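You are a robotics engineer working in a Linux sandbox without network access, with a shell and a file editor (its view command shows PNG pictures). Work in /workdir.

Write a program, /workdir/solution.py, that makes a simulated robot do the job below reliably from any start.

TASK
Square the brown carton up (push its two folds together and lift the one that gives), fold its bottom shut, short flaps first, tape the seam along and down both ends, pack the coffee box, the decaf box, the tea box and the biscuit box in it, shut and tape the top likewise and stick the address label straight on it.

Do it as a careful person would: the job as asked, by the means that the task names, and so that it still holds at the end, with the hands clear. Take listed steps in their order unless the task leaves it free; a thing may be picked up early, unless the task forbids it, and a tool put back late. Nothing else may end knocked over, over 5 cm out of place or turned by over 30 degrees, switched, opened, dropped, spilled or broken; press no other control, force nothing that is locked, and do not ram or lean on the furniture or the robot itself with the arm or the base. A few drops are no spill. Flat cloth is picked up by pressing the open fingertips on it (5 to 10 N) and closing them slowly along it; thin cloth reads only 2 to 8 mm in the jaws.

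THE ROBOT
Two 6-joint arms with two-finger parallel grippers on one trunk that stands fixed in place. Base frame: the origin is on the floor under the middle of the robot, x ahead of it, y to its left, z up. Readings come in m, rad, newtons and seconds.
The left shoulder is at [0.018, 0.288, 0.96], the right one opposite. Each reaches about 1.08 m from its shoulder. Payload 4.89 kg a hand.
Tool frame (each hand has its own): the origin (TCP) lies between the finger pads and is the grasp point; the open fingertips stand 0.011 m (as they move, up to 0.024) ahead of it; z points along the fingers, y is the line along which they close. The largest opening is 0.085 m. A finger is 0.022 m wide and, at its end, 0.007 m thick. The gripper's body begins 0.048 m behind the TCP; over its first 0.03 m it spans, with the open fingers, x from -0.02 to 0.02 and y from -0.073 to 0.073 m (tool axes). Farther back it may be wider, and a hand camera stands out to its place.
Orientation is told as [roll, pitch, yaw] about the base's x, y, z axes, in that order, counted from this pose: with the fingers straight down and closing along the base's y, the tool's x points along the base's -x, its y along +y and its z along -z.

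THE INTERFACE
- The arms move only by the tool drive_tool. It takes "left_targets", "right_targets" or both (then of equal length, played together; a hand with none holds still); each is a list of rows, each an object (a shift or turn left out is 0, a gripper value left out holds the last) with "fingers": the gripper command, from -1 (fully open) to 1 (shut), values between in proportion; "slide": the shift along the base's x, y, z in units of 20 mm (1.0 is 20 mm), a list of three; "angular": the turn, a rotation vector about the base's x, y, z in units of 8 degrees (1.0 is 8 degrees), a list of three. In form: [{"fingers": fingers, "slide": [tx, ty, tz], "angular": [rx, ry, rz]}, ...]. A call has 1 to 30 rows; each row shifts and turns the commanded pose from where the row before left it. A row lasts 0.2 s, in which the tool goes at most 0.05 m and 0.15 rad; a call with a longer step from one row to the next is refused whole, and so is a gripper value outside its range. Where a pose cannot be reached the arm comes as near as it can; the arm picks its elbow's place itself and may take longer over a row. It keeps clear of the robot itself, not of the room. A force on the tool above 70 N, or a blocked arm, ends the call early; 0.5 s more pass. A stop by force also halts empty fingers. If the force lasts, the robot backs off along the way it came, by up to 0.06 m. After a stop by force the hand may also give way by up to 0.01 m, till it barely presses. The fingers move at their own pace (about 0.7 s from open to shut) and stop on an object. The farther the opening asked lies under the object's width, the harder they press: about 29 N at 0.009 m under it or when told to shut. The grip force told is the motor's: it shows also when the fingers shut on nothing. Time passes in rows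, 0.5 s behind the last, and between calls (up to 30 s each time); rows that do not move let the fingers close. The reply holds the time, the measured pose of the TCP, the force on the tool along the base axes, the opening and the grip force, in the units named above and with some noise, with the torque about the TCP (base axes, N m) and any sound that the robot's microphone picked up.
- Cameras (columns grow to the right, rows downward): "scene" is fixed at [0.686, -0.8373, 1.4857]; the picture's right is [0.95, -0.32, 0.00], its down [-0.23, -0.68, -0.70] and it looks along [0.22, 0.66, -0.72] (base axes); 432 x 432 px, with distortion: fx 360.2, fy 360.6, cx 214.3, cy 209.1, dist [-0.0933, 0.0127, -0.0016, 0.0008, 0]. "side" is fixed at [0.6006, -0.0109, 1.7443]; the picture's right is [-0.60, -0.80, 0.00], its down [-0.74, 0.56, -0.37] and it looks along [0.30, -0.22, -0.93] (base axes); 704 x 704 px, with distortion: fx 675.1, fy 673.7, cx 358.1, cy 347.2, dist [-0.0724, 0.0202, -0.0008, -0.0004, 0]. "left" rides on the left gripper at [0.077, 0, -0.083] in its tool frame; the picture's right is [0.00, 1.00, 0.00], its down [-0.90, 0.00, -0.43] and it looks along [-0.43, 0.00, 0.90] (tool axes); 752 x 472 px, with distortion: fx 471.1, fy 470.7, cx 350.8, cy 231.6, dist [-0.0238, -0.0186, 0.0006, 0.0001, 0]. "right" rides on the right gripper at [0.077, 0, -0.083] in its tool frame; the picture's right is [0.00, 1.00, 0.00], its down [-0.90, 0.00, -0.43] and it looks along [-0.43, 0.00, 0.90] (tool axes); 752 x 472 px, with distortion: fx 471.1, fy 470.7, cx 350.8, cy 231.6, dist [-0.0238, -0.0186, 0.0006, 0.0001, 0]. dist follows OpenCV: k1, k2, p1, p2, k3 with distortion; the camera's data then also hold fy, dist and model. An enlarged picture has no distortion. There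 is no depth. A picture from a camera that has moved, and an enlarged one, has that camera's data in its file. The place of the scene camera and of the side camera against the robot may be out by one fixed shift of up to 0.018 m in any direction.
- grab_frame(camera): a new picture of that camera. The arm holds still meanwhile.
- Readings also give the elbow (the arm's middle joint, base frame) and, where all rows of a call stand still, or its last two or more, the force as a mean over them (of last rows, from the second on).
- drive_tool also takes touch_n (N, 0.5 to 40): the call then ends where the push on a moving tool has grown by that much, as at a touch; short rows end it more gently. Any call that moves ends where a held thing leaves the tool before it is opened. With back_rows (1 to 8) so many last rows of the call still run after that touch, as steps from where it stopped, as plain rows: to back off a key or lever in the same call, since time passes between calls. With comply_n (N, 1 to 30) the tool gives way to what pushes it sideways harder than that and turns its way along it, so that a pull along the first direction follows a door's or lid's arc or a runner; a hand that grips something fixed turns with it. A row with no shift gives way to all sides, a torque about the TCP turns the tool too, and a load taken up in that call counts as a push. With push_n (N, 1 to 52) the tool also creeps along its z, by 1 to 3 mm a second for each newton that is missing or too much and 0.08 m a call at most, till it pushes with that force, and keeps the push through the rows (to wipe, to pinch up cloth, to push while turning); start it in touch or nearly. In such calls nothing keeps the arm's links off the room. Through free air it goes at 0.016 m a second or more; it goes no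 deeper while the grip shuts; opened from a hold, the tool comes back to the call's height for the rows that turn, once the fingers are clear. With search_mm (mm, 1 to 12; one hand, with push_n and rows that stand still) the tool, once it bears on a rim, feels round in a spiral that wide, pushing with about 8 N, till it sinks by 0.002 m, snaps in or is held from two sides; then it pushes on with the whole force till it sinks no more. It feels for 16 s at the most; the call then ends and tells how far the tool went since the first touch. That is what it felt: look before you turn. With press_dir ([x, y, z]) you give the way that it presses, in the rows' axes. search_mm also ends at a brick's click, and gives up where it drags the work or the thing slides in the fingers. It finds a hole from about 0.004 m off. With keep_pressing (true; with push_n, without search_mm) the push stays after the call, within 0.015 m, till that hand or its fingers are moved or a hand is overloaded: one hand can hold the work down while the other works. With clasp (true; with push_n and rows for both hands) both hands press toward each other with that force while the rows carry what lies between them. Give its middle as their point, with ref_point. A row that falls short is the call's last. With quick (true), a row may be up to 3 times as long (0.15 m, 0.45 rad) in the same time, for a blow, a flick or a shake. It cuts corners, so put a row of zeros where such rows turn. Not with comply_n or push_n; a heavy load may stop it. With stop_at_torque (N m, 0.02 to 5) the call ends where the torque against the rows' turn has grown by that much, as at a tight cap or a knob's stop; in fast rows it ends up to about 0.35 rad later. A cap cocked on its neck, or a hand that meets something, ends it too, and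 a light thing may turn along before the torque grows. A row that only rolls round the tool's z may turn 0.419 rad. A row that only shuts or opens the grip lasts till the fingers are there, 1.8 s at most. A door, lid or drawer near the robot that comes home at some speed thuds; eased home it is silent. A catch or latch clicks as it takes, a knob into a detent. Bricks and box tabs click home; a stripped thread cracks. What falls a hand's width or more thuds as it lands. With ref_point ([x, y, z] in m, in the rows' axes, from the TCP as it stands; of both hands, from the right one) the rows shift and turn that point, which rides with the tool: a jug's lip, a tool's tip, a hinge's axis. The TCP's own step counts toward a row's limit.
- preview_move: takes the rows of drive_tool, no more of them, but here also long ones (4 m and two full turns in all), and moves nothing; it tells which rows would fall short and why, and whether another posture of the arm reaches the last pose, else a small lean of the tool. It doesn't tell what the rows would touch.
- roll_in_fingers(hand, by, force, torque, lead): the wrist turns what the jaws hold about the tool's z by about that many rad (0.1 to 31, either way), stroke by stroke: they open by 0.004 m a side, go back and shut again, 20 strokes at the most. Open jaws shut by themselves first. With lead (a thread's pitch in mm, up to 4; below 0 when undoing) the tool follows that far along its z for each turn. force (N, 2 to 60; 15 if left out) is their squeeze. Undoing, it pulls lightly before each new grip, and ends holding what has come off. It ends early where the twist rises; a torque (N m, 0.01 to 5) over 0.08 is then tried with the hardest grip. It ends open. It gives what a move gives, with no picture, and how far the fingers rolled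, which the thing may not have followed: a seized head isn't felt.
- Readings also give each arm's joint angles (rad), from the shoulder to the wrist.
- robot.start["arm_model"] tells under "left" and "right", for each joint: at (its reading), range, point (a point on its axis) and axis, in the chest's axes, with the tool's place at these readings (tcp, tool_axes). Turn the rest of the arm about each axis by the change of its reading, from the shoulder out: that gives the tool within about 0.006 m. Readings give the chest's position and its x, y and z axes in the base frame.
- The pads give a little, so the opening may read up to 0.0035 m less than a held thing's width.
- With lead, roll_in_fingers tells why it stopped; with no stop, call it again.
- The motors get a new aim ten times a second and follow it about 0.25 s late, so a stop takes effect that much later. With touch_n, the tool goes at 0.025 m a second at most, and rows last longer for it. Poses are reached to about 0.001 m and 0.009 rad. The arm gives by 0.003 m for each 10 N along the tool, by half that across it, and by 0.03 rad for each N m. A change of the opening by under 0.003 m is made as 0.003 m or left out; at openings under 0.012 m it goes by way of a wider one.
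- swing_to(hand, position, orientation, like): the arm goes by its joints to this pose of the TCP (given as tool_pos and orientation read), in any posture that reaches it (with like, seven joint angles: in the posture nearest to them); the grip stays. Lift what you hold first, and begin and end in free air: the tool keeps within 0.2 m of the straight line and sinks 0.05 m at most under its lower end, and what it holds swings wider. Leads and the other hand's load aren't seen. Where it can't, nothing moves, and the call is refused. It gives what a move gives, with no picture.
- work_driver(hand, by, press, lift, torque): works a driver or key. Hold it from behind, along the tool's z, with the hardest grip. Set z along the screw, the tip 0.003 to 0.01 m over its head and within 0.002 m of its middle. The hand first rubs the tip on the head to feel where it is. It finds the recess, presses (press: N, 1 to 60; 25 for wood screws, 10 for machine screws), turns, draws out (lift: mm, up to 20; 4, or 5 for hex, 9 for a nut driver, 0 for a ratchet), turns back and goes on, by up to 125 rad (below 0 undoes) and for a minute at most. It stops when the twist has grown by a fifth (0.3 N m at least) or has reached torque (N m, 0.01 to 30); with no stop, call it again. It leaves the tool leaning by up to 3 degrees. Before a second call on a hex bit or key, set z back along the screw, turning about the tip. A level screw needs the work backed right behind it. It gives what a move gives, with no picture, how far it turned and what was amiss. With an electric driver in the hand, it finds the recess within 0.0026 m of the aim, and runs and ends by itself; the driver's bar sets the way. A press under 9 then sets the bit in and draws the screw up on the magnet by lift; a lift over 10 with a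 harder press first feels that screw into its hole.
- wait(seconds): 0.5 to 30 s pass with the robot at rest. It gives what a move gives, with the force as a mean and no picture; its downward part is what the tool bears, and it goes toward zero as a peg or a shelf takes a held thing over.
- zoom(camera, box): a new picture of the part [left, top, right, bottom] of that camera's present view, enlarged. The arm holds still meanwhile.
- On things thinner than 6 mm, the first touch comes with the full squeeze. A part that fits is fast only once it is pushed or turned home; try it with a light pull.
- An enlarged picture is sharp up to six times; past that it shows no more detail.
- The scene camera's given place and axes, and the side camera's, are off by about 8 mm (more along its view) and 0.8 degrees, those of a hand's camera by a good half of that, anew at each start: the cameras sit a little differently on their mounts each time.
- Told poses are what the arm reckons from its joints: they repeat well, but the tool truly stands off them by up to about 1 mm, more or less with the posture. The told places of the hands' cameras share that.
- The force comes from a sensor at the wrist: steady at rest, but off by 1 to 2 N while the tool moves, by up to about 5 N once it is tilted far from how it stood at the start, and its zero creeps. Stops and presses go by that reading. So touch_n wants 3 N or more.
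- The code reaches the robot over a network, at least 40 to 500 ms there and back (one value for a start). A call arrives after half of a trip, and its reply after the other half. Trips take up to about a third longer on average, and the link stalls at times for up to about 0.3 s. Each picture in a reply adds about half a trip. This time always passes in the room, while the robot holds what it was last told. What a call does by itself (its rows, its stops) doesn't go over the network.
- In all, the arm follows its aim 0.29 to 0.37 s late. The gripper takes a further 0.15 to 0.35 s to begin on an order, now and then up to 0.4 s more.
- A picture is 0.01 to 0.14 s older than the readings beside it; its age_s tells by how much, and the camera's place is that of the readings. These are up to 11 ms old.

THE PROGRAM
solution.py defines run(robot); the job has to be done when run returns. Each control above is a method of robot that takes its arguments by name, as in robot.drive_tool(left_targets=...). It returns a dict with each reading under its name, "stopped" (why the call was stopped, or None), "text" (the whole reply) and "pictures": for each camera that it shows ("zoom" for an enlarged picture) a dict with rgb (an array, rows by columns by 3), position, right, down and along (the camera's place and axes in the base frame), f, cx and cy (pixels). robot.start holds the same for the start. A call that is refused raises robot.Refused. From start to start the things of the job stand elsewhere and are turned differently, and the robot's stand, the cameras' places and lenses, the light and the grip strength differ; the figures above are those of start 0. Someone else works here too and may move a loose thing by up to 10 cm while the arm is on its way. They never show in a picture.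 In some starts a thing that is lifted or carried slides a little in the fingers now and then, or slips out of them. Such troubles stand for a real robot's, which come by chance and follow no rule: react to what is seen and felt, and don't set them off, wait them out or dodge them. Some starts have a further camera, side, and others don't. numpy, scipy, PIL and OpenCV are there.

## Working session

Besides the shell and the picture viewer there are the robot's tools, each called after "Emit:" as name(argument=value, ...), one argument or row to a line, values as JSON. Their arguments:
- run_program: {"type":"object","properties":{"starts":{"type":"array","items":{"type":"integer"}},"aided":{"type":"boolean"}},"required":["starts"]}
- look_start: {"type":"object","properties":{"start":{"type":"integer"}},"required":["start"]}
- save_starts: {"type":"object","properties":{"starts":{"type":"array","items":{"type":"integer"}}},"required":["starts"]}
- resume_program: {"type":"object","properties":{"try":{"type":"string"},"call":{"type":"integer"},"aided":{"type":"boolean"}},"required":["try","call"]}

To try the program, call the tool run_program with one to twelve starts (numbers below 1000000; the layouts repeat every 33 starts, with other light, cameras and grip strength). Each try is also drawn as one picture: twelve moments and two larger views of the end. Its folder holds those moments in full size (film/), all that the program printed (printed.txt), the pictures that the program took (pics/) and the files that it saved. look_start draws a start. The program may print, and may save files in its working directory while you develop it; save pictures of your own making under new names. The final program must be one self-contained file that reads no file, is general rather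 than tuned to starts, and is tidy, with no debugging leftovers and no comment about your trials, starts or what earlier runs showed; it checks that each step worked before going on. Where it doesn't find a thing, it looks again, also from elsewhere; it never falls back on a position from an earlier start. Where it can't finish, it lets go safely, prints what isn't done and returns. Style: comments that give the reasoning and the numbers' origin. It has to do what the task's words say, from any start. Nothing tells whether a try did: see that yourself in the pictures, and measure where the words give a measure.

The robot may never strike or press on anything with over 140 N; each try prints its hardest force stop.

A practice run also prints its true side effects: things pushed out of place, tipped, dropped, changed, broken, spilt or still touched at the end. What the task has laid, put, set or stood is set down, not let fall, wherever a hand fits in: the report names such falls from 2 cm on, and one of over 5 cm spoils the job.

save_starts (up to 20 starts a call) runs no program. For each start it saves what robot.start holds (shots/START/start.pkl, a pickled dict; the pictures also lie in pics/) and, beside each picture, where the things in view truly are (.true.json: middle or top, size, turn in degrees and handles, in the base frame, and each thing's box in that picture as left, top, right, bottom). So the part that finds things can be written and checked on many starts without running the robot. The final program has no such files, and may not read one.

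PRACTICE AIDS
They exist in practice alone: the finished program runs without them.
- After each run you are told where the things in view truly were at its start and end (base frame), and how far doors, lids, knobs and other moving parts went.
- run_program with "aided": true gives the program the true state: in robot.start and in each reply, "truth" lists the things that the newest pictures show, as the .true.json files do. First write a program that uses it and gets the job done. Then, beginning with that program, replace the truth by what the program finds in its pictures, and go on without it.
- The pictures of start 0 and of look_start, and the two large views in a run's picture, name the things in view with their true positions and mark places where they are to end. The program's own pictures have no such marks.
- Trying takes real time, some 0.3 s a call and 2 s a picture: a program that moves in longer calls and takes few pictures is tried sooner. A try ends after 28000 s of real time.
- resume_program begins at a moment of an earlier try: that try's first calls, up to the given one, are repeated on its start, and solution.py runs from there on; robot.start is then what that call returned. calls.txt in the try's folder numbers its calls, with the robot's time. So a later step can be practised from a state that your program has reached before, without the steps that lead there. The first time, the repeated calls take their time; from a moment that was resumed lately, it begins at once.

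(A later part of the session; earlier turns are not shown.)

```bash
cd /workdir; sed -n 1,420p src/d_job.py
```

```text
# ---------------------------------------------------------------- the job

# The seam is turned this far from the bench's edge: then the right wrist, which follows the
# gun to the carton's left end, stays clear of the left arm, which holds the carton there.
WORK_YAW = 17.0
WORK_INSET = 0.09  # the carton's middle from the bench's edge: as near as it stands safely
PINCHED = 0.02     # how much of the label's 30 mm overhang goes between the fingers


def end_axes(hand, tilt, roll=0.0):
    """A hand at the carton's end: fingers side by side along it, wrist tilted outward."""
    return rot(Y, roll) @ rot(X, -SIDE[hand] * tilt) @ rot(Z, -SIDE[hand] * 90) @ DOWN


def edge_at(point, axes, opening):
    """The pose that puts the inner edge of the fingertips (in end_axes) on a point."""
    return tip_at(point, axes, opening, -HALF_FINGER)


def pinch_axes(hand, pitch):
    """A hand that points along x, pitched down, with one finger above the other and its camera outward."""
    return rot(Y, pitch - 90) @ rot(Z, -SIDE[hand] * 90) @ DOWN


def flat_block(place):
    return centred_block(place, 2 * HALF_TUBE, 2 * HALF_FLAT, 0.013)


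def gun_blocks(place):
    """The handle, the roll and the nose."""
    return [Block(place, (-0.065, -0.012, 0), (0.065, 0.012, 0.045)),
            Block(place, (0.062, -0.032, 0), (0.178, 0.084, 0.058)),
            Block(place, (0.178, -0.047, 0), (0.241, 0.02, 0.058))]


class Job:
    def __init__(self, robot):
        self.arms, self.eyes = Arms(robot), Eyes(robot)
        self.bench = None     # Block; its place lies on the near edge
        self.carton = None    # Place under the middle of its walls
        self.shape = None     # Shape that it has now
        self.spot = None      # Place where it is worked
        self.gun = self.gun_home = self.label = None
        self.boxes = {}       # those that are on the bench
        self.packed = []
        self.carried = None   # the box last taken: name, former place, hand and grasp

    # ------------------------------------------------------------ getting about

    def obstacles(self, but=None):
        if self.bench is None:  # before the survey: keep well above any bench in reach
            return [Block(Place((0.4, 0, 0), 0), (0, -1, 0), (1, 1, 0.9))]
        blocks = {"bench": [self.bench], "carton": [self.shape.block(self.carton)],
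                  "feeder": [centred_block(self.label, LABEL_LONG, 0.12, LABEL_HEIGHT)],
                  "gun": gun_blocks(self.gun) if self.gun else [],
                  # The sheet of instructions and the wall stand behind the things of the job.
                  "back": [Block(self.bench.place, (0.4, -1.5, 0), (1, self.label.origin[1] + 0.05, 0.42))]}
        blocks.update({name: [centred_block(place, *BOXES[name])] for name, place in self.boxes.items()})
        return [block for name, group in blocks.items() if name != but for block in group]

    def travel(self, hand, pose, room=0.02, **how):
        """Go through free air. The other hand, if idle, gives way where it leaves too little room."""
        arms, other = self.arms, OTHER[hand]
        path = arms.route(hand, pose, self.obstacles())
        if (path is None or arms.apart(hand, pose) < room) and other not in arms.pressing:
            self.rest(other)
            path = arms.route(hand, pose, self.obstacles())
        if path is None:
            raise Trouble(f"no free way for the {hand} hand to {np.round(pose.p, 2)}")
        arms.follow({hand: path}, **how)

    def rest(self, hand):
        path = self.arms.route(hand, Pose(vec(0.48, 0.42 * SIDE[hand], 1.15), DOWN), self.obstacles())
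        if path:
            self.arms.follow({hand: path})

    def above(self, hand, pose, height):
        """The pose lifted, and tilted toward the shoulder if the arm needs that up there."""
        tip = pose.p + pose.R[:, 2] * tip_length(pose.w) + Z * height
        return tip_at(tip, leaning_to_reach(hand, [tip], pose.R, pose.w), pose.w)

    def snap(self, hand):
        arms, other = self.arms, OTHER[hand]
        return self.eyes.picture(hand, arms.pose(hand), arm_balls(other, arms.aim[other], arms.load[other]))

    def look(self, hand, eye, target, spin=0.0):
        """A picture of a target from a point, or from as near to it as the arm reaches."""
        back = unit((SHOULDER[hand] - eye) * (1, 1, 0))
        for drawn in np.arange(0, 0.4, 0.03):
            pose = camera_pose(eye + back * drawn, target, spin)
            if in_reach(hand, pose, 0.02):
                break
        self.travel(hand, pose, room=0.05)
        return self.snap(hand)

    # ------------------------------------------------------------ finding things

    def overview(self, shift=0.0):
        """Two pictures from high up, which together show all of the bench within reach."""
        return [self.look(hand, vec(0.56 + shift, y, 1.3 - shift), vec(0.8 + shift, y, BENCH_GUESS))
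                for hand, y in ((LEFT, 0.15 + shift), (RIGHT, -0.42 - shift))]

    def survey(self):
        # Views of the same things with the hand turned far both ways show how its camera really sits.
        pictures = [self.look(hand, vec(x, SIDE[hand] * y, 1.16), vec(0.85, 0, BENCH_GUESS), SIDE[hand] * spin)
                    for hand in HANDS for x, y, spin in ((0.64, 0.34, -65), (0.56, -0.06, 50))]
        pictures += self.overview()
        self.eyes.calibrate(pictures)
        self.take_stock(pictures)
        # Everything is seen from above, so its place depends on the bench's height: feel for that.
        on_bench = tip_at(self.parking(LEFT, "tea", [centred_block(self.boxes["tea"], *BOXES["tea"])], self.carton.origin).origin, DOWN, 0.0)
        self.travel(LEFT, moved(on_bench, Z * 0.06), room=0.12)
        lower = self.arms.feel(LEFT, on_bench, -Z, within=0.03)
        self.arms.go(LEFT, moved(on_bench, Z * 0.08))
        if lower is None or lower < -0.03:
            raise Trouble("the bench is not where it seemed to be")
        if abs(lower) > 0.002:
            self.eyes.height -= lower
            self.take_stock(pictures)
        self.gun_home = self.gun

    def take_stock(self, pictures):
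        for shift in (0.0, 0.06, -0.04):
            if shift:
                pictures += self.overview(shift)
            bench = self.eyes.bench(pictures)
            things = {name: bench and self.eyes.find(name, pictures, bench) for name in ("flat", "gun", "label", *BOXES)}
            if all(things.values()):
                break
        else:
            raise Trouble("not found: " + ", ".join(name for name in things if not things[name]))
        self.bench, self.shape = bench, Shape("flat")
        self.carton, self.gun, self.label = things["flat"], things["gun"], things["label"]
        self.boxes = {name: things[name] for name in BOXES}

    def find_again(self, name, pictures, guess):
        """A thing near its last place in close pictures; failing that, anywhere on the bench."""
        place = pictures and self.eyes.find(name, pictures, centred_block(guess, 0.25, 0.25, 0))
        for shift in (0.0, 0.06, -0.04):
            place = place or self.eyes.find(name, self.overview(shift), self.bench)
        if not place:
            raise Trouble(f"the {name} is not to be seen")
        return place

    def see_carton(self, *shapes):
        """Measure the carton from both sides. Tells whether it is of the kind of the first shape."""
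        pictures, shapes = [], shapes or (self.shape,)
        for back, out, up in ((0.15, 0.22, 0.4), (0.22, 0.08, 0.46)):
            base = Place(self.carton.origin + Z * shapes[0].middle * 0.8, 0)
            for hand in HANDS:  # aimed a little high, since the fingers hide the picture's far part
                pictures.append(self.look(hand, base.at(-back, SIDE[hand] * out, up), base.at(0, 0, 0.07),
                                          -SIDE[hand] * math.degrees(math.atan2(out, back))))
            found = self.eyes.carton(pictures, self.carton, shapes)
            if found:
                self.carton, self.shape = found
                return self.shape.kind == shapes[0].kind
        raise Trouble("the carton does not look as it should")

    # ------------------------------------------------------------ boxes

    def box_grasp(self, name, upright):
        """The best hand and pose to take a box across its width, or None.

        The hand stands 12 mm off the middle toward its camera, which is what lets it set the box
        near the carton's end, and takes only the top 22 mm, which keeps its knuckles high.
        """
        place, (_, width, height) = self.boxes[name], BOXES[name]
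        around = self.obstacles(but=name)
        best = None
        leans = [(0, 0)] if upright else itertools.product((0, 12, -12, 24, -24, 36, -36), (0, 6, -6, 12, -12))
        for (pitch, tilt), spin, hand, spare in itertools.product(leans, (0, 180), HANDS, (0.02, 0.012)):
            axes = rot(Z, spin) @ rot(X, tilt) @ rot(Y, pitch) @ DOWN
            tip = rot(Z, spin) @ vec(-0.012, 0, height - 0.022)
            pose = place.pose(tip_at(tip, axes, width))._replace(w=width + spare)
            if not (in_reach(hand, pose) and in_reach(hand, moved(pose, Z * 0.06), 0.006)):
                continue
            balls = arm_balls(hand, pose)
            room = min(block.gap(balls) for block in around)
            score = (min(room, 0.006) * 1000 + spare * 100 - abs(pitch) / 8 - abs(tilt) / 2
                     - abs(posture(hand, pose).q[5]) / 3)
            if room > -0.002 and (best is None or score > best[0]):
                best = score, hand, pose
        return best and best[1:]

    def take_box(self, name, upright):
        """Lift a box. Gives the hand and its pose in the box's axes, or None if it has no grasp."""
        arms, (length, width, height) = self.arms, BOXES[name]
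        for _ in range(6):
            grasp = self.box_grasp(name, upright)
            if grasp is None:
                return None
            hand, pose = grasp
            self.travel(hand, self.above(hand, pose._replace(w=OPEN), 0.15), room=0.2)
            before = self.boxes[name]
            self.boxes[name] = place = self.find_again(name, [self.snap(hand)], before)
            grasp = self.box_grasp(name, upright)
            if grasp is None or grasp[0] != hand or not place.near(before, 0.025, 20, 180):
                continue
            pose = grasp[1]
            self.travel(hand, moved(pose, Z * 0.045), room=0.08)
            blocked = arms.go(hand, pose, step=0.005, touch=8)
            # 4 mm under its width holds the box with little more than the least force of the jaws.
            if not blocked and abs(arms.grip(hand, width - 0.004) - width + 0.001) < 0.0025:
                inside = corners((-1, 0, 1), (-1, 1), (0, 1)) * (length / 2 - 0.012, width / 2 - 0.012, height - 0.024) + Z * 0.012
                arms.carry(hand, np.c_[(place.points(inside) - pose.p) @ pose.R, np.full(len(inside), 0.014)])
                grasp = Pose(place.local(pose.p), place.axes.T @ pose.R, width - 0.004)
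                self.carried = name, self.boxes.pop(name), hand, grasp
                arms.shift(hand, Z * 0.06, step=0.015)
                return hand, grasp
            arms.go(hand, moved(pose, Z * 0.06), step=0.015)
        raise Trouble(f"the {name} box could not be picked up")

    def set_down(self, hand, pose, opening):
        """Lower what the hand holds until it stands, and open. Gives how much lower that was."""
        lower = self.arms.feel(hand, pose, -Z, within=0.014, force=3.5)
        self.arms.load[hand] = None
        self.arms.grip(hand, opening)
        return lower

    def parking(self, hand, name, keep_clear, near, grasp=None):
        """The nearest free place for a box, with room for the fingers, where the hand reaches well."""
        length, width, height = BOXES[name]
        around = self.obstacles(but=name)[1:] + keep_clear
        xs, ys = np.arange(0.06, 0.34, 0.015), np.arange(self.bench.low[1] + 0.06, self.bench.high[1] - 0.055, 0.015)
        points = sorted((self.bench.place.at(x, y) for x in xs for y in ys), key=lambda p: np.linalg.norm(p - near))
        for point, yaw in itertools.product(points, (0, 90, 180, 270)):
            place = Place(point, yaw)
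            outline = centred_block(place, length + 0.016, width + 0.05, height).foot()
            poses = [place.pose(pose) for pose in (Pose(Z * 0.1, DOWN), grasp and moved(grasp, Z * 0.06), grasp) if pose]
            if (all(block.gap(outline) > 0 for block in around) and all(in_reach(hand, pose, 0.025) for pose in poses)
                    and min(block.gap(arm_balls(hand, poses[-1]._replace(w=OPEN))) for block in self.obstacles(but=name)) > 0):
                return place
        raise Trouble(f"no room for the {name} box")

    def move_box(self, name, keep_clear):
        """Put a box out of the way, or where it can be taken upright."""
        if self.take_box(name, upright=False):
            self.park_box(keep_clear)
        else:
            self.drag_box(name)

    def park_box(self, keep_clear):
        name, source, hand, grasp = self.carried
        place = self.parking(hand, name, keep_clear, source.origin, grasp)
        self.travel(hand, moved(place.pose(grasp), Z * 0.05), room=0.08, step=0.03)
        self.set_down(hand, place.pose(grasp), BOXES[name][1] + 0.016)
        self.boxes[name] = place
        self.arms.shift(hand, Z * 0.06, step=0.02)

    def drag_box(self, name):
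        """Draw a box that lies too far off nearer, with a fingertip on its top."""
        place, height = self.boxes[name], BOXES[name][2]
        hand = min(HANDS, key=lambda h: np.linalg.norm(place.origin - SHOULDER[h]))
        outline, around = centred_block(place, *BOXES[name]).foot(), self.obstacles(but=name)[1:]
        back = unit((SHOULDER[hand] - place.origin) * (1, 1, 0))
        way = max((rot(Z, angle) @ back * 0.07 for angle in (0, 20, -20, 40, -40, 60, -60)),
                  key=lambda by: min(0.01, *(block.gap(outline + (*(by * share), 0))
                                             for block in around for share in (0.5, 1))))
        top = place.at(z=height) - back * 0.008
        pose = tip_at(top, leaning_to_reach(hand, [top + Z * 0.03], DOWN, 0.0), 0.0)
        self.travel(hand, moved(pose, Z * 0.04), room=0.15)
        if self.arms.feel(hand, moved(pose, Z * 0.005), -Z) is not None:
            self.arms.shift(hand, -Z * 0.003, step=0.003)
            self.arms.shift(hand, way, step=0.008)
            self.boxes[name] = Place(place.origin + way, place.yaw)
        self.arms.shift(hand, Z * 0.05)

    def clear(self, zones):
        """Move the boxes out of some blocks of the bench."""
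        for _ in range(10):
            gaps = {name: min(zone.gap(centred_block(place, *BOXES[name]).foot()) for zone in zones)
                    for name, place in self.boxes.items()}
            if not gaps or min(gaps.values()) > 0:
                return
            crowding = [name for name in gaps if gaps[name] <= 0]
            self.move_box(min(crowding, key=lambda name: (self.box_grasp(name, False) is None, gaps[name])), zones)
        raise Trouble("the boxes stay in the way")

    def work_zone(self):
        """Room for the flat carton at the work spot and for the fingers at its folds."""
        return Block(self.spot, (-0.14, -0.31, 0), (0.14, 0.19, 0.1))

    def pack(self):
        """Two stacks of two on the carton's middle line: only there do the knuckles fit in."""
        arms = self.arms
        self.settle()
        for index, name in list(enumerate(BOXES))[len(self.packed):]:
            side, floor = (1, -1)[index % 2], 2 * CARD + (BOXES["coffee"][2] if index >= 2 else 0)
            for _ in range(4):
                taken = self.take_box(name, upright=True)
                if taken:
                    break
                self.move_box(name, [self.work_zone()])
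            else:
                raise Trouble(f"the {name} box cannot be taken upright")
            hand, grasp = taken
            # The camera goes toward the carton's middle; the boxes' ends stay 10 mm apart.
            camera = grasp.R[:, 0]
            seat = Place(self.carton.at(0, side * 0.05, floor), self.carton.yaw - side * 90 * np.sign(camera[0]))
            pose = seat.pose(grasp)
            rim = HALF_SHUT + HALF_TUBE - floor
            self.travel(hand, self.above(hand, pose, rim + 0.025), room=0.15, step=0.03)
            entry = [self.above(hand, pose, rim - 0.07), moved(pose, Z * 0.03)]
            if arms.follow({hand: entry}, step=0.005, touch=8):
                raise Trouble(f"the {name} box does not go in")
            self.set_down(hand, pose, BOXES[name][1] + 0.012)
            self.packed.append(name)
            pose = pose._replace(w=arms.aim[hand].w)
            arms.follow({hand: [self.above(hand, pose, rim - 0.07), self.above(hand, pose, rim + 0.01)]}, step=0.02)

    # ------------------------------------------------------------ squaring

    def choose_spot(self):
        """As far to the right, away from the boxes, as the left arm and the gun allow."""
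        edge = self.bench.place
        for y in np.arange(-0.2, 0.1, 0.01):
            spot = Place(edge.at(WORK_INSET, y), WORK_YAW)
            farthest = spot.pose(Pose(vec(0, -0.04, 0.13), rot(Z, -90) @ DOWN))  # the left hand, packing
            fold = Block(spot, (-0.14, -0.31, 0), (0.14, 0, 0.1)).foot()
            if in_reach(LEFT, farthest, 0.016) and min(block.gap(fold) for block in gun_blocks(self.gun)) > 0.01:
                return spot
        raise Trouble("no room to work in")

    def bring_flat(self):
        """Slide the flat carton to the work spot, under a fingertip of each hand."""
        arms, goal = self.arms, self.spot.shifted(y=-HALF_WIDE)
        fixed = [*gun_blocks(self.gun), centred_block(self.label, 0.11, 0.11, LABEL_HEIGHT)]
        for _ in range(6):
            ways = [[self.carton.toward(goal, share, share ** late) for share in np.linspace(0, 1, 13)]
                    for late in (1, 2, 4, 0.5)]
            way = max(ways, key=lambda places: min(0.01, *(block.gap(flat_block(place).foot())
                                                           for place in places[1:] for block in fixed)))
            self.clear([self.work_zone()] + [centred_block(place, 0.27, 0.39, 0.1) for place in way[2::2]])
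            self.see_carton(Shape("flat"))
            if self.carton.near(goal, 0.015, 4):
                return
            if not self.carton.near(way[0], 0.025, 8):
                continue
            way = [Place(place.origin + (self.carton.origin - way[0].origin) * (1 - share), place.yaw)
                   for place, share in zip(way, np.linspace(0, 1, 13))]
            paths = {}
            for hand in HANDS:
                tips = [place.at(0, SIDE[hand] * 0.16, 0.009) for place in way]
                axes = leaning_to_reach(hand, tips + [tips[0] + Z * 0.05], end_axes(hand, 8), 0.0)
                paths[hand] = [tip_at(tip, axes, 0.0) for tip in tips]
                self.travel(hand, moved(paths[hand][0], Z * 0.05))
            for hand in HANDS:
                lower = arms.feel(hand, paths[hand][0], -Z)
                if lower is None:
                    raise Trouble("the flat carton is not felt")
                paths[hand] = [moved(pose, -Z * (lower + 14 * GIVE)) for pose in paths[hand]]
            arms.follow({hand: paths[hand][:1] for hand in HANDS}, step=0.003)
            arms.follow(paths, step=0.008)
            arms.follow({hand: [moved(paths[hand][-1], Z * 0.06)] for hand in HANDS}, step=0.02)
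            self.carton = goal
        raise Trouble("the flat carton does not come to the work spot")

    def open_flat(self):
        """Push the folds together and swing the right one, which is hinged to the upper layer, up.

        The left fingertips' edge bears on the lower layer and the right one's on the upper:
        pushed at other heights, the card only closes more tightly.
        """
        arms, flat, pair = self.arms, self.carton, 0.05

        def fingers(hand, y, z, tilt):
            return flat.pose(edge_at(vec(0, y, z), end_axes(hand, tilt), pair))

        def backstop(y, tilt):  # the fingers' outer corners stay on the bench as they tilt
            return fingers(LEFT, y, 2 * HALF_FINGER * sin(tilt) + sag[LEFT] - 0.0003, tilt)

        sag, gap = {}, 0.008
        tilts = {LEFT: 8, RIGHT: 12}
        beside = {hand: fingers(hand, SIDE[hand] * (HALF_FLAT + gap), 2 * HALF_FINGER * sin(tilts[hand]), tilts[hand])
                  for hand in HANDS}
        for hand in HANDS:
            self.travel(hand, self.above(hand, beside[hand], 0.07))
        for hand in HANDS:
            lower = arms.feel(hand, beside[hand], -Z, within=0.016)
            if lower is None or lower < -0.003:  # it stands on the card: the carton has been moved
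                return arms.follow({h: [moved(arms.aim[h], Z * 0.06)] for h in HANDS})
            sag[hand] = -lower
        fold = HALF_FLAT + gap
        arms.go(LEFT, backstop(fold, 8), step=0.003)
        arms.feel(RIGHT, fingers(RIGHT, fold - 2 * HALF_FLAT, 0.0095 + sag[RIGHT], 12), flat.axes[:, 1], 2 * gap, 5)
        right = fold - 2 * HALF_FLAT
        # A lift of 12 mm takes the layers past their dead point; about 18 N then opens them.
        arms.go(RIGHT, fingers(RIGHT, right + 0.005, 0.0095 + sag[RIGHT], 12), step=0.003)
        arms.go(RIGHT, fingers(RIGHT, right + 0.006, 0.0215, 12), step=0.004)
        arms.follow({LEFT: [backstop(fold - 0.005, 8)], RIGHT: [fingers(RIGHT, right + 0.011, 0.0215, 12)]}, step=0.001)
        arms.follow({LEFT: [backstop(fold, 8)], RIGHT: [fingers(RIGHT, right + 0.006, 0.0265, 12)]}, step=0.001)

        def swung(angle):  # a radius 2 to 4 mm short keeps the edge in the fold and the carton on the bench
            radius = np.interp(angle, [13, 70, 85], [0.1465, 0.1465, 0.145])
            return fingers(RIGHT, fold + 0.003 - 2 * HALF_LONG - radius * cos(angle), CARD + radius * sin(angle),
                           np.interp(angle, [80, 110], [12, 0]))

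        angles = span(13, 92, 4)
        arms.follow({LEFT: [backstop(fold + np.interp(a, [40, 90], [0.002, 0.005]), np.interp(a, [40, 75, 95], [8, 19, 28]))
                            for a in angles], RIGHT: [swung(a) for a in angles]})
        away = moved(arms.aim[LEFT], flat.axes @ vec(0, 0.01, 0.01))
        arms.follow({LEFT: [away, moved(away, flat.axes @ vec(0, 0.02, 0.06)), moved(away, flat.axes @ vec(0, 0.14, 0.2))]})
        # The creases spring back by almost half, so the walls are taken well past square.
        arms.follow({RIGHT: [swung(a) for a in (*span(92, 124, 4), *span(120, 64, 6))]})
        arms.shift(RIGHT, flat.axes @ vec(0, -0.03, 0.04))
        self.carton, self.shape = flat.shifted(y=fold - HALF_LONG - HALF_WIDE * cos(66)), Shape("tube", shear=66)

    def square(self):
        tube = Shape("tube", shear=66)
        if self.shape.kind == "tube" and self.see_carton(tube, Shape("flat")):
            return
        self.bring_flat()
        self.open_flat()
        if not self.see_carton(tube, Shape("flat")):
            raise Trouble("the carton has not opened")

    def clasp(self, goal, turn=0):
        """Clasp the carton by its end walls and move it to a goal, turning it away from the robot.

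        The hands turn with it, so they begin tilted toward the robot, the more the farther off it stands.
```

```bash
cd /workdir; sed -n 420,820p src/d_job.py
```

```text
        The hands turn with it, so they begin tilted toward the robot, the more the farther off it stands.
        """
        arms, start = self.arms, self.carton
        outline = np.vstack(self.shape.parts())[:, ::2] - (0, self.shape.middle)

        def hands(share, gap, lift=0.0):
            place, angle = start.toward(goal, share), turn * share
            height = (outline @ vec(sin(angle), -cos(angle))).max() + 0.012 * math.sqrt(abs(sin(180 * share))) + lift
            return {hand: place.pose(edge_at(vec(0, SIDE[hand] * (HALF_LONG + CARD + gap), height),
                                             end_axes(hand, 33, angle - first), 0.0)) for hand in HANDS}

        def both(*poses):
            return {hand: [pose[hand] for pose in poses] for hand in HANDS}

        for first in range(58 if turn else 30, 84, 4):
            if all(in_reach(hand, hands(1, 0, 0.02)[hand], 0.006) for hand in HANDS):
                break
        for hand, pose in hands(0, 0.045, 0.02).items():
            self.travel(hand, pose)
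        arms.follow(both(hands(0, 0.02)), step=0.02)
        arms.follow(both(hands(0, -0.004)), step=0.004)  # about 10 N
        arms.follow(both(*(hands(share, -0.004) for share in np.linspace(0, 1, 24))))
        arms.follow(both(hands(1, 0.004), hands(1, 0.02), hands(1, 0.05, 0.02)), step=0.008)
        self.carton = goal

    def tip_over(self, before, after):
        """Give the carton a quarter turn away from the robot, from one shape to the next."""
        if self.see_carton(before, after):
            self.clasp(self.spot, 90)
            self.shape = after
            if not self.see_carton(after, before):
                raise Trouble("the carton has not turned")

    def settle(self):
        """See where the carton stands, and bring it back if it has strayed from the work spot."""
        for _ in range(3):
            self.see_carton()
            if self.carton.near(self.spot, 0.03, 9):
                return
            self.clasp(self.spot)
        raise Trouble("the carton does not stay at the work spot")

    # ------------------------------------------------------------ folding

    def fold_short_flaps(self, most):
        """Fold both short flaps at once, so that the pushes cancel, and leave the right hand on them."""
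        arms, pair = self.arms, 0.04

        def on_flap(hand, angle, radius=0.058, tilt=None, gap=0.0):
            axes = end_axes(hand, np.interp(angle, [0, 90], [30, 18]) if tilt is None else tilt)
            along, out = vec(0, -SIDE[hand] * sin(angle), cos(angle)), vec(0, SIDE[hand] * cos(angle), sin(angle))
            point = vec(0, SIDE[hand] * HALF_LONG, self.shape.middle + SHORT_HINGE) + along * radius
            return self.carton.pose(tip_at(point + out * (CARD + HALF_FINGER * abs(out @ axes[:, 0]) + gap), axes, pair))

        for hand in HANDS:
            self.travel(hand, on_flap(hand, 0, gap=0.03))
        angles = (*span(-10, most, 5), *span(most, 88, 8))
        arms.follow({hand: [on_flap(hand, a) for a in angles] for hand in HANDS})
        # The left hand keeps its flap down from near the crease, leaning out of the right one's way.
        arms.follow({LEFT: [on_flap(LEFT, 88, 0.03, 48)], RIGHT: [on_flap(RIGHT, 88)]}, step=0.008)
        arms.pressing[LEFT] = arms.aim[LEFT]
        arms.follow({RIGHT: [on_flap(RIGHT, a) for a in span(88, 40, 10)] + [on_flap(RIGHT, 40, 0.1, gap=0.03)]})

        def astride(y, height):  # beyond the seam, where the near flap does not reach
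            point = vec(0.042, y, self.shape.middle + SHORT_HINGE + CARD + height)
            return self.carton.pose(tip_at(point, rot(Z, spin) @ DOWN, OPEN))

        # The camera goes behind, as nearly as the wrist's range allows.
        for spin in (180, 185, 175, 190, 170, 195, 165, 200, 160):
            if all(in_reach(RIGHT, astride(y, 0)) and abs(posture(RIGHT, astride(y, 0)).q[5]) < 2.91 for y in (0, -0.025)):
                break
        self.travel(RIGHT, self.above(RIGHT, astride(-0.025, 0), 0.1))
        arms.follow({RIGHT: [astride(-0.025, 0.05), astride(-0.02, 0.03), astride(-0.008, 0.012), astride(0, -0.003)]},
                    step=0.008)
        arms.pressing[RIGHT] = arms.aim[RIGHT]
        arms.follow({LEFT: [on_flap(LEFT, 88, 0.03, 48, 0.015), on_flap(LEFT, 30, 0.05, 48, 0.04)]}, step=0.02)

    def fold_long_flap(self, hand, side, y, axes):
        """Press on a long flap's edge and lead it down. A plain push would only slide the carton.

        axes gives the hand's axes for each angle of the flap. Gives the way to let the flap up again.
        """
        arms = self.arms

        def on_edge(angle, radius, lift=0.0):
            along, out = vec(-side * sin(angle), 0, cos(angle)), vec(side * cos(angle), 0, sin(angle))
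            point = vec(side * HALF_WIDE, y, self.shape.middle + LONG_HINGE + lift) + along * radius + out * CARD
            return self.carton.pose(tip_at(point, axes(angle), 0.0))

        self.travel(hand, self.above(hand, on_edge(0, FLAP), 0.03))
        lower = arms.feel(hand, on_edge(0, FLAP), -Z)
        if lower is None:
            raise Trouble("a long flap is not where it should be")
        # 3 mm inside the edge gives about 10 N, enough to hold the carton by friction.
        arms.follow({hand: [on_edge(a, np.interp(a, [30, 60, 90], [0.072, 0.068, 0.06]),
                                    -lower * max(0, 1 - a / 90) + 0.004 * max(0, a / 30 - 2)) for a in span(0, 92, 3)]})
        arms.pressing[hand] = arms.aim[hand]
        return [on_edge(a, 0.062, 0.006) for a in span(90, 35, 12)] + [on_edge(25, 0.07, 0.04)]

    def fold(self, most):
        """Short flaps, near flap, far flap. Let go, the long ones spring halfway back."""
        arms = self.arms
        for _ in range(4):
            self.settle()
            near_done, far_done = self.shape.near > 25, self.shape.far > 25
            if near_done and far_done:
                return
            if not (near_done or far_done):
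                self.fold_short_flaps(most)
            if not near_done:
                leave = self.fold_long_flap(LEFT, -1, 0.06, lambda angle: rot(X, -14) @ rot(Y, -20 - angle / 5) @ DOWN)
                if RIGHT in arms.pressing:  # even when it has sprung back, that flap keeps the short ones down
                    arms.go(RIGHT, self.above(RIGHT, arms.aim[RIGHT], 0.11), step=0.02)
                arms.follow({LEFT: leave}, step=0.02)
            if not far_done:
                top = self.carton.at(HALF_WIDE, -0.03, self.shape.middle + HALF_TUBE + 0.01)
                axes = self.carton.axes.T @ leaning_to_reach(RIGHT, [top], self.carton.axes @ DOWN, 0.0)
                arms.follow({RIGHT: self.fold_long_flap(RIGHT, 1, -0.03, lambda angle: axes)}, step=0.02)
            self.shape = self.shape._replace(shear=90, short=88, near=45, far=45)
        raise Trouble("the flaps do not fold")

    def hold_seam(self):
        """Press both long flaps flat near the left end, with a finger on each."""
        arms = self.arms
        hold = self.carton.pose(tip_at(vec(0, 0.085, self.shape.middle + HALF_SHUT), end_axes(LEFT, 25), 0.064))
        self.travel(LEFT, moved(hold, Z * 0.08))
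        zero = arms.force(LEFT)
        arms.go(LEFT, hold, step=0.01)
        arms.bear(LEFT, moved(hold, -Z * 0.007), -Z, 24, zero)
        if abs(arms.pose(LEFT).p[2] - hold.p[2]) > 0.006:
            raise Trouble("the flaps do not lie flat")
        self.shape = self.shape._replace(short=90, near=90, far=90)

    # ------------------------------------------------------------ taping

    def gun_grasp(self, place):
        return place.pose(Pose(GUN_GRIP, DOWN, 0.05))

    def take_gun(self):
        arms = self.arms
        self.gun = self.gun or self.find_again("gun", [], self.gun_home)
        for _ in range(6):
            before = self.gun
            picture = self.look(RIGHT, Place(before.at(0.05), 0).at(-0.1, 0, 0.33), before.at(0.08))
            self.gun = self.find_again("gun", [picture], before)
            if not self.gun.near(before, 0.03, 15):
                continue
            pose = self.gun_grasp(self.gun)
            self.travel(RIGHT, moved(pose, Z * 0.06))
            blocked = arms.go(RIGHT, pose, step=0.005, touch=8)
            if not blocked and abs(arms.grip(RIGHT, 0.0) - HANDLE_WIDTH) < 0.003:
                wheel = [(*(GUN_HUB + (0.034 * cos(a), 0.034 * sin(a), 0)), 0.03) for a in range(0, 360, 45)]
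                balls = np.vstack([rod((-0.055, 0, 0.03), (0.06, 0, 0.03), 0.017), wheel,
                                   *(rod((0.185, -0.015, z), (0.225, -0.033, z), 0.014) for z in (0.014, 0.044))])
                arms.carry(RIGHT, placed(balls - (*GUN_GRIP, 0), 0, DOWN))
                self.gun = None
                return arms.shift(RIGHT, Z * 0.07, step=0.015)
            arms.go(RIGHT, moved(pose, Z * 0.07), step=0.015)
        raise Trouble("the tape gun could not be picked up")

    def put_gun_back(self):
        pose = self.gun_grasp(self.gun_home)._replace(w=0.0)
        self.travel(RIGHT, moved(pose, Z * 0.07), step=0.03)
        self.set_down(RIGHT, pose, 0.05)
        self.gun = self.gun_home
        self.arms.shift(RIGHT, Z * 0.07, step=0.02)

    def lay_tape(self):
        """One strip up the right end, along the seam and down the left end.

        The tape sticks from about 4 N on, while 0.9 N m about the grip prises the jaws open. So the
        gun points at each face as squarely as the wrist allows, though always with its roller
        trailing: a leading roller catches on the carton's edge.
        """
        arms, top, end = self.arms, self.shape.middle + HALF_SHUT, HALF_LONG + CARD
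        felt = np.zeros(3)  # how far the faces lie from where they seemed, in the carton's axes
        soft = 0.0009       # what the wrist gives, at the roller, for each newton across the gun

        def roller(y, z, facing, trail, force=0.0, off=0.0):
            """The pose that presses the roller on a point whose surface faces that far from up."""
            normal = vec(0, sin(facing), cos(facing))
            nose, side = vec(0, -sin(trail), -cos(trail)), vec(0, -cos(trail), sin(trail))
            gun = np.c_[nose, side, np.cross(nose, side)]
            lever = gun @ (GUN_ROLLER - GUN_GRIP)
            across = normal - unit(lever) * (normal @ unit(lever))
            centre = vec(0, y, top + z) + felt + normal * (ROLLER_RADIUS + off)
            return self.carton.pose(Pose(centre - lever - force * (GIVE * normal + soft * across), gun @ DOWN, 0.0))

        def drive(*poses, step=0.008, settle=False):
            """Gives the force at the end."""
            arms.follow({RIGHT: list(poses)}, step=step, turn=5, settle=settle)
            return arms.force(RIGHT)

        def press(y, z, facing, trail, force, give):
            inward = -vec(0, sin(facing), cos(facing))
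            felt[:] += inward * arms.bear(RIGHT, roller(y, z, facing, trail, force), self.carton.axes @ inward, force, zero, give)

        self.travel(RIGHT, roller(-end, -0.05, -90, 13, off=0.05), step=0.03, turn=5)
        zero = drive(roller(-end, -0.05, -90, 13, off=0.015), step=0.015, settle=True)
        press(-end, -0.05, -90, 13, 5.8, GIVE + soft)
        # The corner is a step: the short flap's crease lies 7.5 mm under the long flaps' top.
        drive(roller(-end, -0.014, -90, 13, 5.8), roller(-end, -0.0075, -85, 14, 4), roller(-end, -0.0075, -70, 16, 3),
              *(roller(-HALF_LONG, 0, *turn) for turn in ((-60, 18, 2), (-40, 22, 2), (-20, 26, 3), (0, 28, 5))), step=0.02)
        press(-0.104, 0, 0, 28, 8, 0.0005)
        drive(roller(-0.06, 0, 0, 28, 8))

        # The tape now holds the flaps. The left hand leaves the seam for the far left corner.
        holds = [self.carton.pose(tip_at(vec(0.066, 0.07, top + 0.007), lean(toward, 60, -158), 0.0))
                 for toward in (45, 50, 55)]
        hold = next((pose for pose in holds if in_reach(LEFT, moved(pose, Z * 0.04), 0.006)), holds[-1])
        arms.pressing[RIGHT] = arms.aim[RIGHT]
        arms.shift(LEFT, Z * 0.04, step=0.012)
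        self.travel(LEFT, moved(hold, Z * 0.04))
        arms.bear(LEFT, moved(hold, -Z * 0.009), -Z, 22, arms.force(LEFT))

        for y in (-0.06, 0.02, 0.1):
            drive(roller(y, 0, 0, 28, 8))
            press(y, 0, 0, 28, 8, 0.0005)
        # The roller goes wide round this corner, so that it is sure to be off the top.
        zero = drive(roller(HALF_LONG, 0, 0, 34, 6), roller(HALF_LONG, 0, 25, 46, 3), roller(HALF_LONG, 0, 55, 58, off=0.003),
                     roller(end, -0.004, 80, 66, off=0.006), roller(end, -0.014, 90, 70, off=0.006), settle=True)
        press(end, -0.014, 90, 70, 6, 0.0007)
        drive(roller(end, -0.055, 90, 70, 6), step=0.005)
        # As the gun is drawn away, the tape parts at the last point pressed.
        drive(roller(end, -0.055, 90, 66, off=0.015), roller(end, -0.05, 90, 30, off=0.045),
              roller(end, 0.06, 90, 16, off=0.06), roller(0, 0.06, 0, 14), step=0.015)
        arms.shift(LEFT, Z * 0.04, step=0.015)

    def taped(self):
        top = self.shape.middle + HALF_SHUT
        pictures = [self.look(hand, self.carton.at(-0.05, SIDE[hand] * 0.3, top + 0.16), self.carton.at(0, SIDE[hand] * 0.08, top + 0.02),
                              self.carton.yaw - SIDE[hand] * 78) for hand in HANDS]
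        found = self.eyes.carton(pictures, self.carton, [self.shape])
        return bool(found) and self.eyes.taped(pictures, found[0], top)

    def seal(self, most):
        """Fold the upper flaps and tape them. A strip that has a gap is covered with a whole one."""
        self.fold(most)
        self.take_gun()
        self.hold_seam()
        self.lay_tape()
        self.put_gun_back()
        if not self.taped():
            raise Trouble("the tape does not run from end to end")

    # ------------------------------------------------------------ the label

    def label_grasp(self):
        """A hand and its pose that pinch the label's overhang from the front, or None."""
        for pitch, hand in itertools.product((25, 32, 39), HANDS):
            axes = pinch_axes(hand, pitch)
            pose = self.label.pose(tip_at(vec(PINCHED - LABEL_LONG / 2, 0, LABEL_HEIGHT), axes, 0.0))._replace(w=0.03)
            before = moved(pose, -self.label.axes[:, 0] * 0.04)
            if in_reach(hand, pose) and in_reach(hand, moved(pose, Z * 0.1)) and all(
                    block.gap(arm_balls(hand, each)) > 0.01 for each in (pose, before) for block in self.obstacles(but="feeder")):
                return hand, pose
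        return None

    def slide_aside(self):
        """Move the shut carton along the bench's edge until it no longer stands before the label."""
        start = self.carton
        for shift in sorted(np.arange(-0.24, 0.3, 0.02), key=abs):
            self.carton = goal = Place(start.origin + Y * shift, start.yaw)
            fingers = centred_block(goal, 0.16, 0.4, 0.1).foot()
            if (self.label_grasp() and min(block.gap(fingers) for block in gun_blocks(self.gun)) > 0
                    and all(in_reach(hand, goal.pose(edge_at(vec(0, SIDE[hand] * HALF_LONG, 0.08), end_axes(hand, 33, -30), 0.0)))
                            for hand in HANDS)):
                self.carton = start
                return self.clasp(goal)
        raise Trouble("the label cannot be reached")

    def take_label(self):
        arms = self.arms
        for _ in range(5):
            before = self.label
            hand = LEFT if before.origin[1] > -0.05 else RIGHT
            self.label = self.find_again("label", [self.look(hand, before.at(-0.17, 0, 0.3), before.at(z=LABEL_HEIGHT))], before)
            if self.label_grasp() is None:
                self.slide_aside()
                self.see_carton()
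                continue
            hand, pose = self.label_grasp()
            ahead = self.label.axes[:, 0]
            self.travel(hand, moved(pose, Z * 0.03 - ahead * 0.04), room=0.1)
            # The label bends about the feeder's edge, 13 mm beyond the fingertips: they are to point at it.
            pinch = moved(pose, -Z * 0.013 * pose.R[2, 2] / (pose.R[:, 2] @ ahead))
            arms.follow({hand: [moved(pose, -ahead * 0.04), pose, pinch]}, step=0.008)
            arms.grip(hand, 0.0)
            arms.follow({hand: [moved(pinch._replace(w=0.0), Z * up - ahead * back) for up, back in ((0.03, 0.005), (0.125, 0.02))]},
                        step=0.008)
            return hand
        raise Trouble("the label could not be picked up")

    def see_label(self, hand, guess, parts):
        """The label on or over the carton, seen along its middle line, where its bend does not mislead."""
        top = 2 * HALF_SHUT
        return self.eyes.label(self.look(hand, guess.at(0, SIDE[hand] * 0.13, top + 0.26), guess.at(0, -SIDE[hand] * 0.03, top),
                                         guess.yaw - SIDE[hand] * 90), guess, parts)

    def stick_label(self):
        """Lower the label on the near flap, drooping end first, and press it on from the middle outward."""
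        arms, top, half = self.arms, 2 * HALF_SHUT, LABEL_WIDE / 2
        self.see_carton()
        hand = self.take_label()
        other, side = OTHER[hand], SIDE[hand]
        seat = self.carton.shifted(-HALF_WIDE / 2)

        def holding(place, y, z, pitch, opening=0.0):
            return place.pose(tip_at(vec(0, side * y, top + z), rot(Z, -side * 90) @ pinch_axes(hand, pitch), opening))

        def over(y, z, opening=0.03):
            return seat.pose(tip_at(vec(0, side * y, top + z), rot(X, side * 6) @ rot(Y, -6) @ rot(Z, side * 90) @ DOWN, opening))

        def dab(ys, opening):  # rubbing would drag the carton along
            arms.follow({other: [over(y, z, opening) for y in ys for z in (0.008, deep, deep, 0.008)]}, step=0.008)

        self.travel(hand, holding(seat, 0.045, 0.13, 5), room=0.15, step=0.02)
        arms.go(hand, holding(seat, 0.045, 0.06, 5), step=0.006)
        arms.pressing[hand] = arms.aim[hand]
        # Only its end touches so far, and slides freely: a label that has turned in the fingers can be set straight.
        seen = self.see_label(other, seat, [np.array([(x, side * y, top + z) for x in (-half, half) for y, z in ((-0.079, 0), (0.05, 0.062))])])
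        if seen is None:
            raise Trouble("the label is not in the fingers")
        straight = Place(seat.points(seen.local(seat.origin) * X), 2 * seat.yaw - seen.yaw)
        arms.follow({hand: [holding(straight, *way) for way in ((0.045, 0.06, 5), (0.055, 0.03, 20), (0.059, 0.014, 32))]},
                    step=0.005, turn=4)
        arms.pressing[hand] = arms.aim[hand]
        self.travel(other, over(0, 0.04))
        deep = -0.002 - arms.bear(other, over(0, -0.002), -Z, 10, arms.force(other))
        dab((0, -0.023, -0.046, -0.069), 0.03)
        arms.follow({other: [over(0.012, 0.008), over(0.012, deep)]}, step=0.008)
        arms.pressing[other] = arms.aim[other]
        # Pinned down, the label peels off the lower finger as that is drawn back.
        arms.go(hand, holding(straight, 0.059, 0.014, 32, 0.013))
        arms.go(hand, holding(straight, 0.1, 0.014, 32, 0.013), step=0.004)
        arms.go(hand, holding(straight, 0.19, 0.07, 32, 0.013), step=0.015)
        dab((0.012, 0.03, 0.05, 0.069), 0.03)
        dab(span(0.069, -0.069, 0.024), 0.046)
        arms.shift(other, Z * 0.05)
        seen = self.see_label(other, seat, [corners((-half, half), (-LABEL_LONG / 2, LABEL_LONG / 2), [top])])
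        if seen is None or not seen.near(seat, 0.02, 5):
            print("The label does not seem to lie straight on the carton.")

    # ------------------------------------------------------------ the whole

    def prepare(self):
        self.survey()
        self.spot = self.choose_spot()

    def steps(self):
        tube, lying = Shape("tube", shear=62), Shape("lying")
        return [("find the things", self.prepare), ("square the carton", self.square),
                ("stand it on its top flaps", lambda: self.tip_over(tube, Shape("inverted", shear=80))),
                ("shut and tape the bottom", lambda: self.seal(132)),
                ("lay it on its side", lambda: self.tip_over(Shape("inverted", 90, 90, 90, 90), lying)),
                ("stand it upright", lambda: self.tip_over(lying, Shape("upright"))), ("pack the boxes", self.pack),
                ("shut and tape the top", lambda: self.seal(97)), ("stick the label on", self.stick_label)]

    def let_go(self):
        """Take the hands off the work, and put down what they still carry."""
        arms = self.arms
        arms.pressing.clear()
        for hand in HANDS:
            pose = arms.aim[hand]
            if pose.p[2] < self.eyes.height + 0.38:
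                back = pose if arms.load[hand] is not None else moved(pose, -pose.R[:, 2] * 0.025)
                arms.follow({hand: [back, self.above(hand, back, 0.12)]}, step=0.015)
        if arms.load[RIGHT] is not None and self.gun is None:
            self.put_gun_back()
        elif any(load is not None for load in arms.load.values()):
            self.park_box([self.work_zone()])
        for hand in HANDS:
            self.rest(hand)

    def attempt(self, name, step):
        try:
            step()
            return True
        except (Trouble, self.arms.robot.Refused) as trouble:
            print(f"Could not {name}: {trouble}.")
            return False

    def work(self):
        steps = self.steps()
        for index, (name, step) in enumerate(steps):
            for _ in range(4):
                if self.attempt(name, step):
                    break
                self.attempt("let go", self.let_go)
            else:
                return print("Not done: " + "; ".join(name for name, _ in steps[index:]) + ".")
        self.attempt("let go", self.let_go)
        print("The carton is packed, taped and labelled.")


def run(robot):
    Job(robot).work()
```

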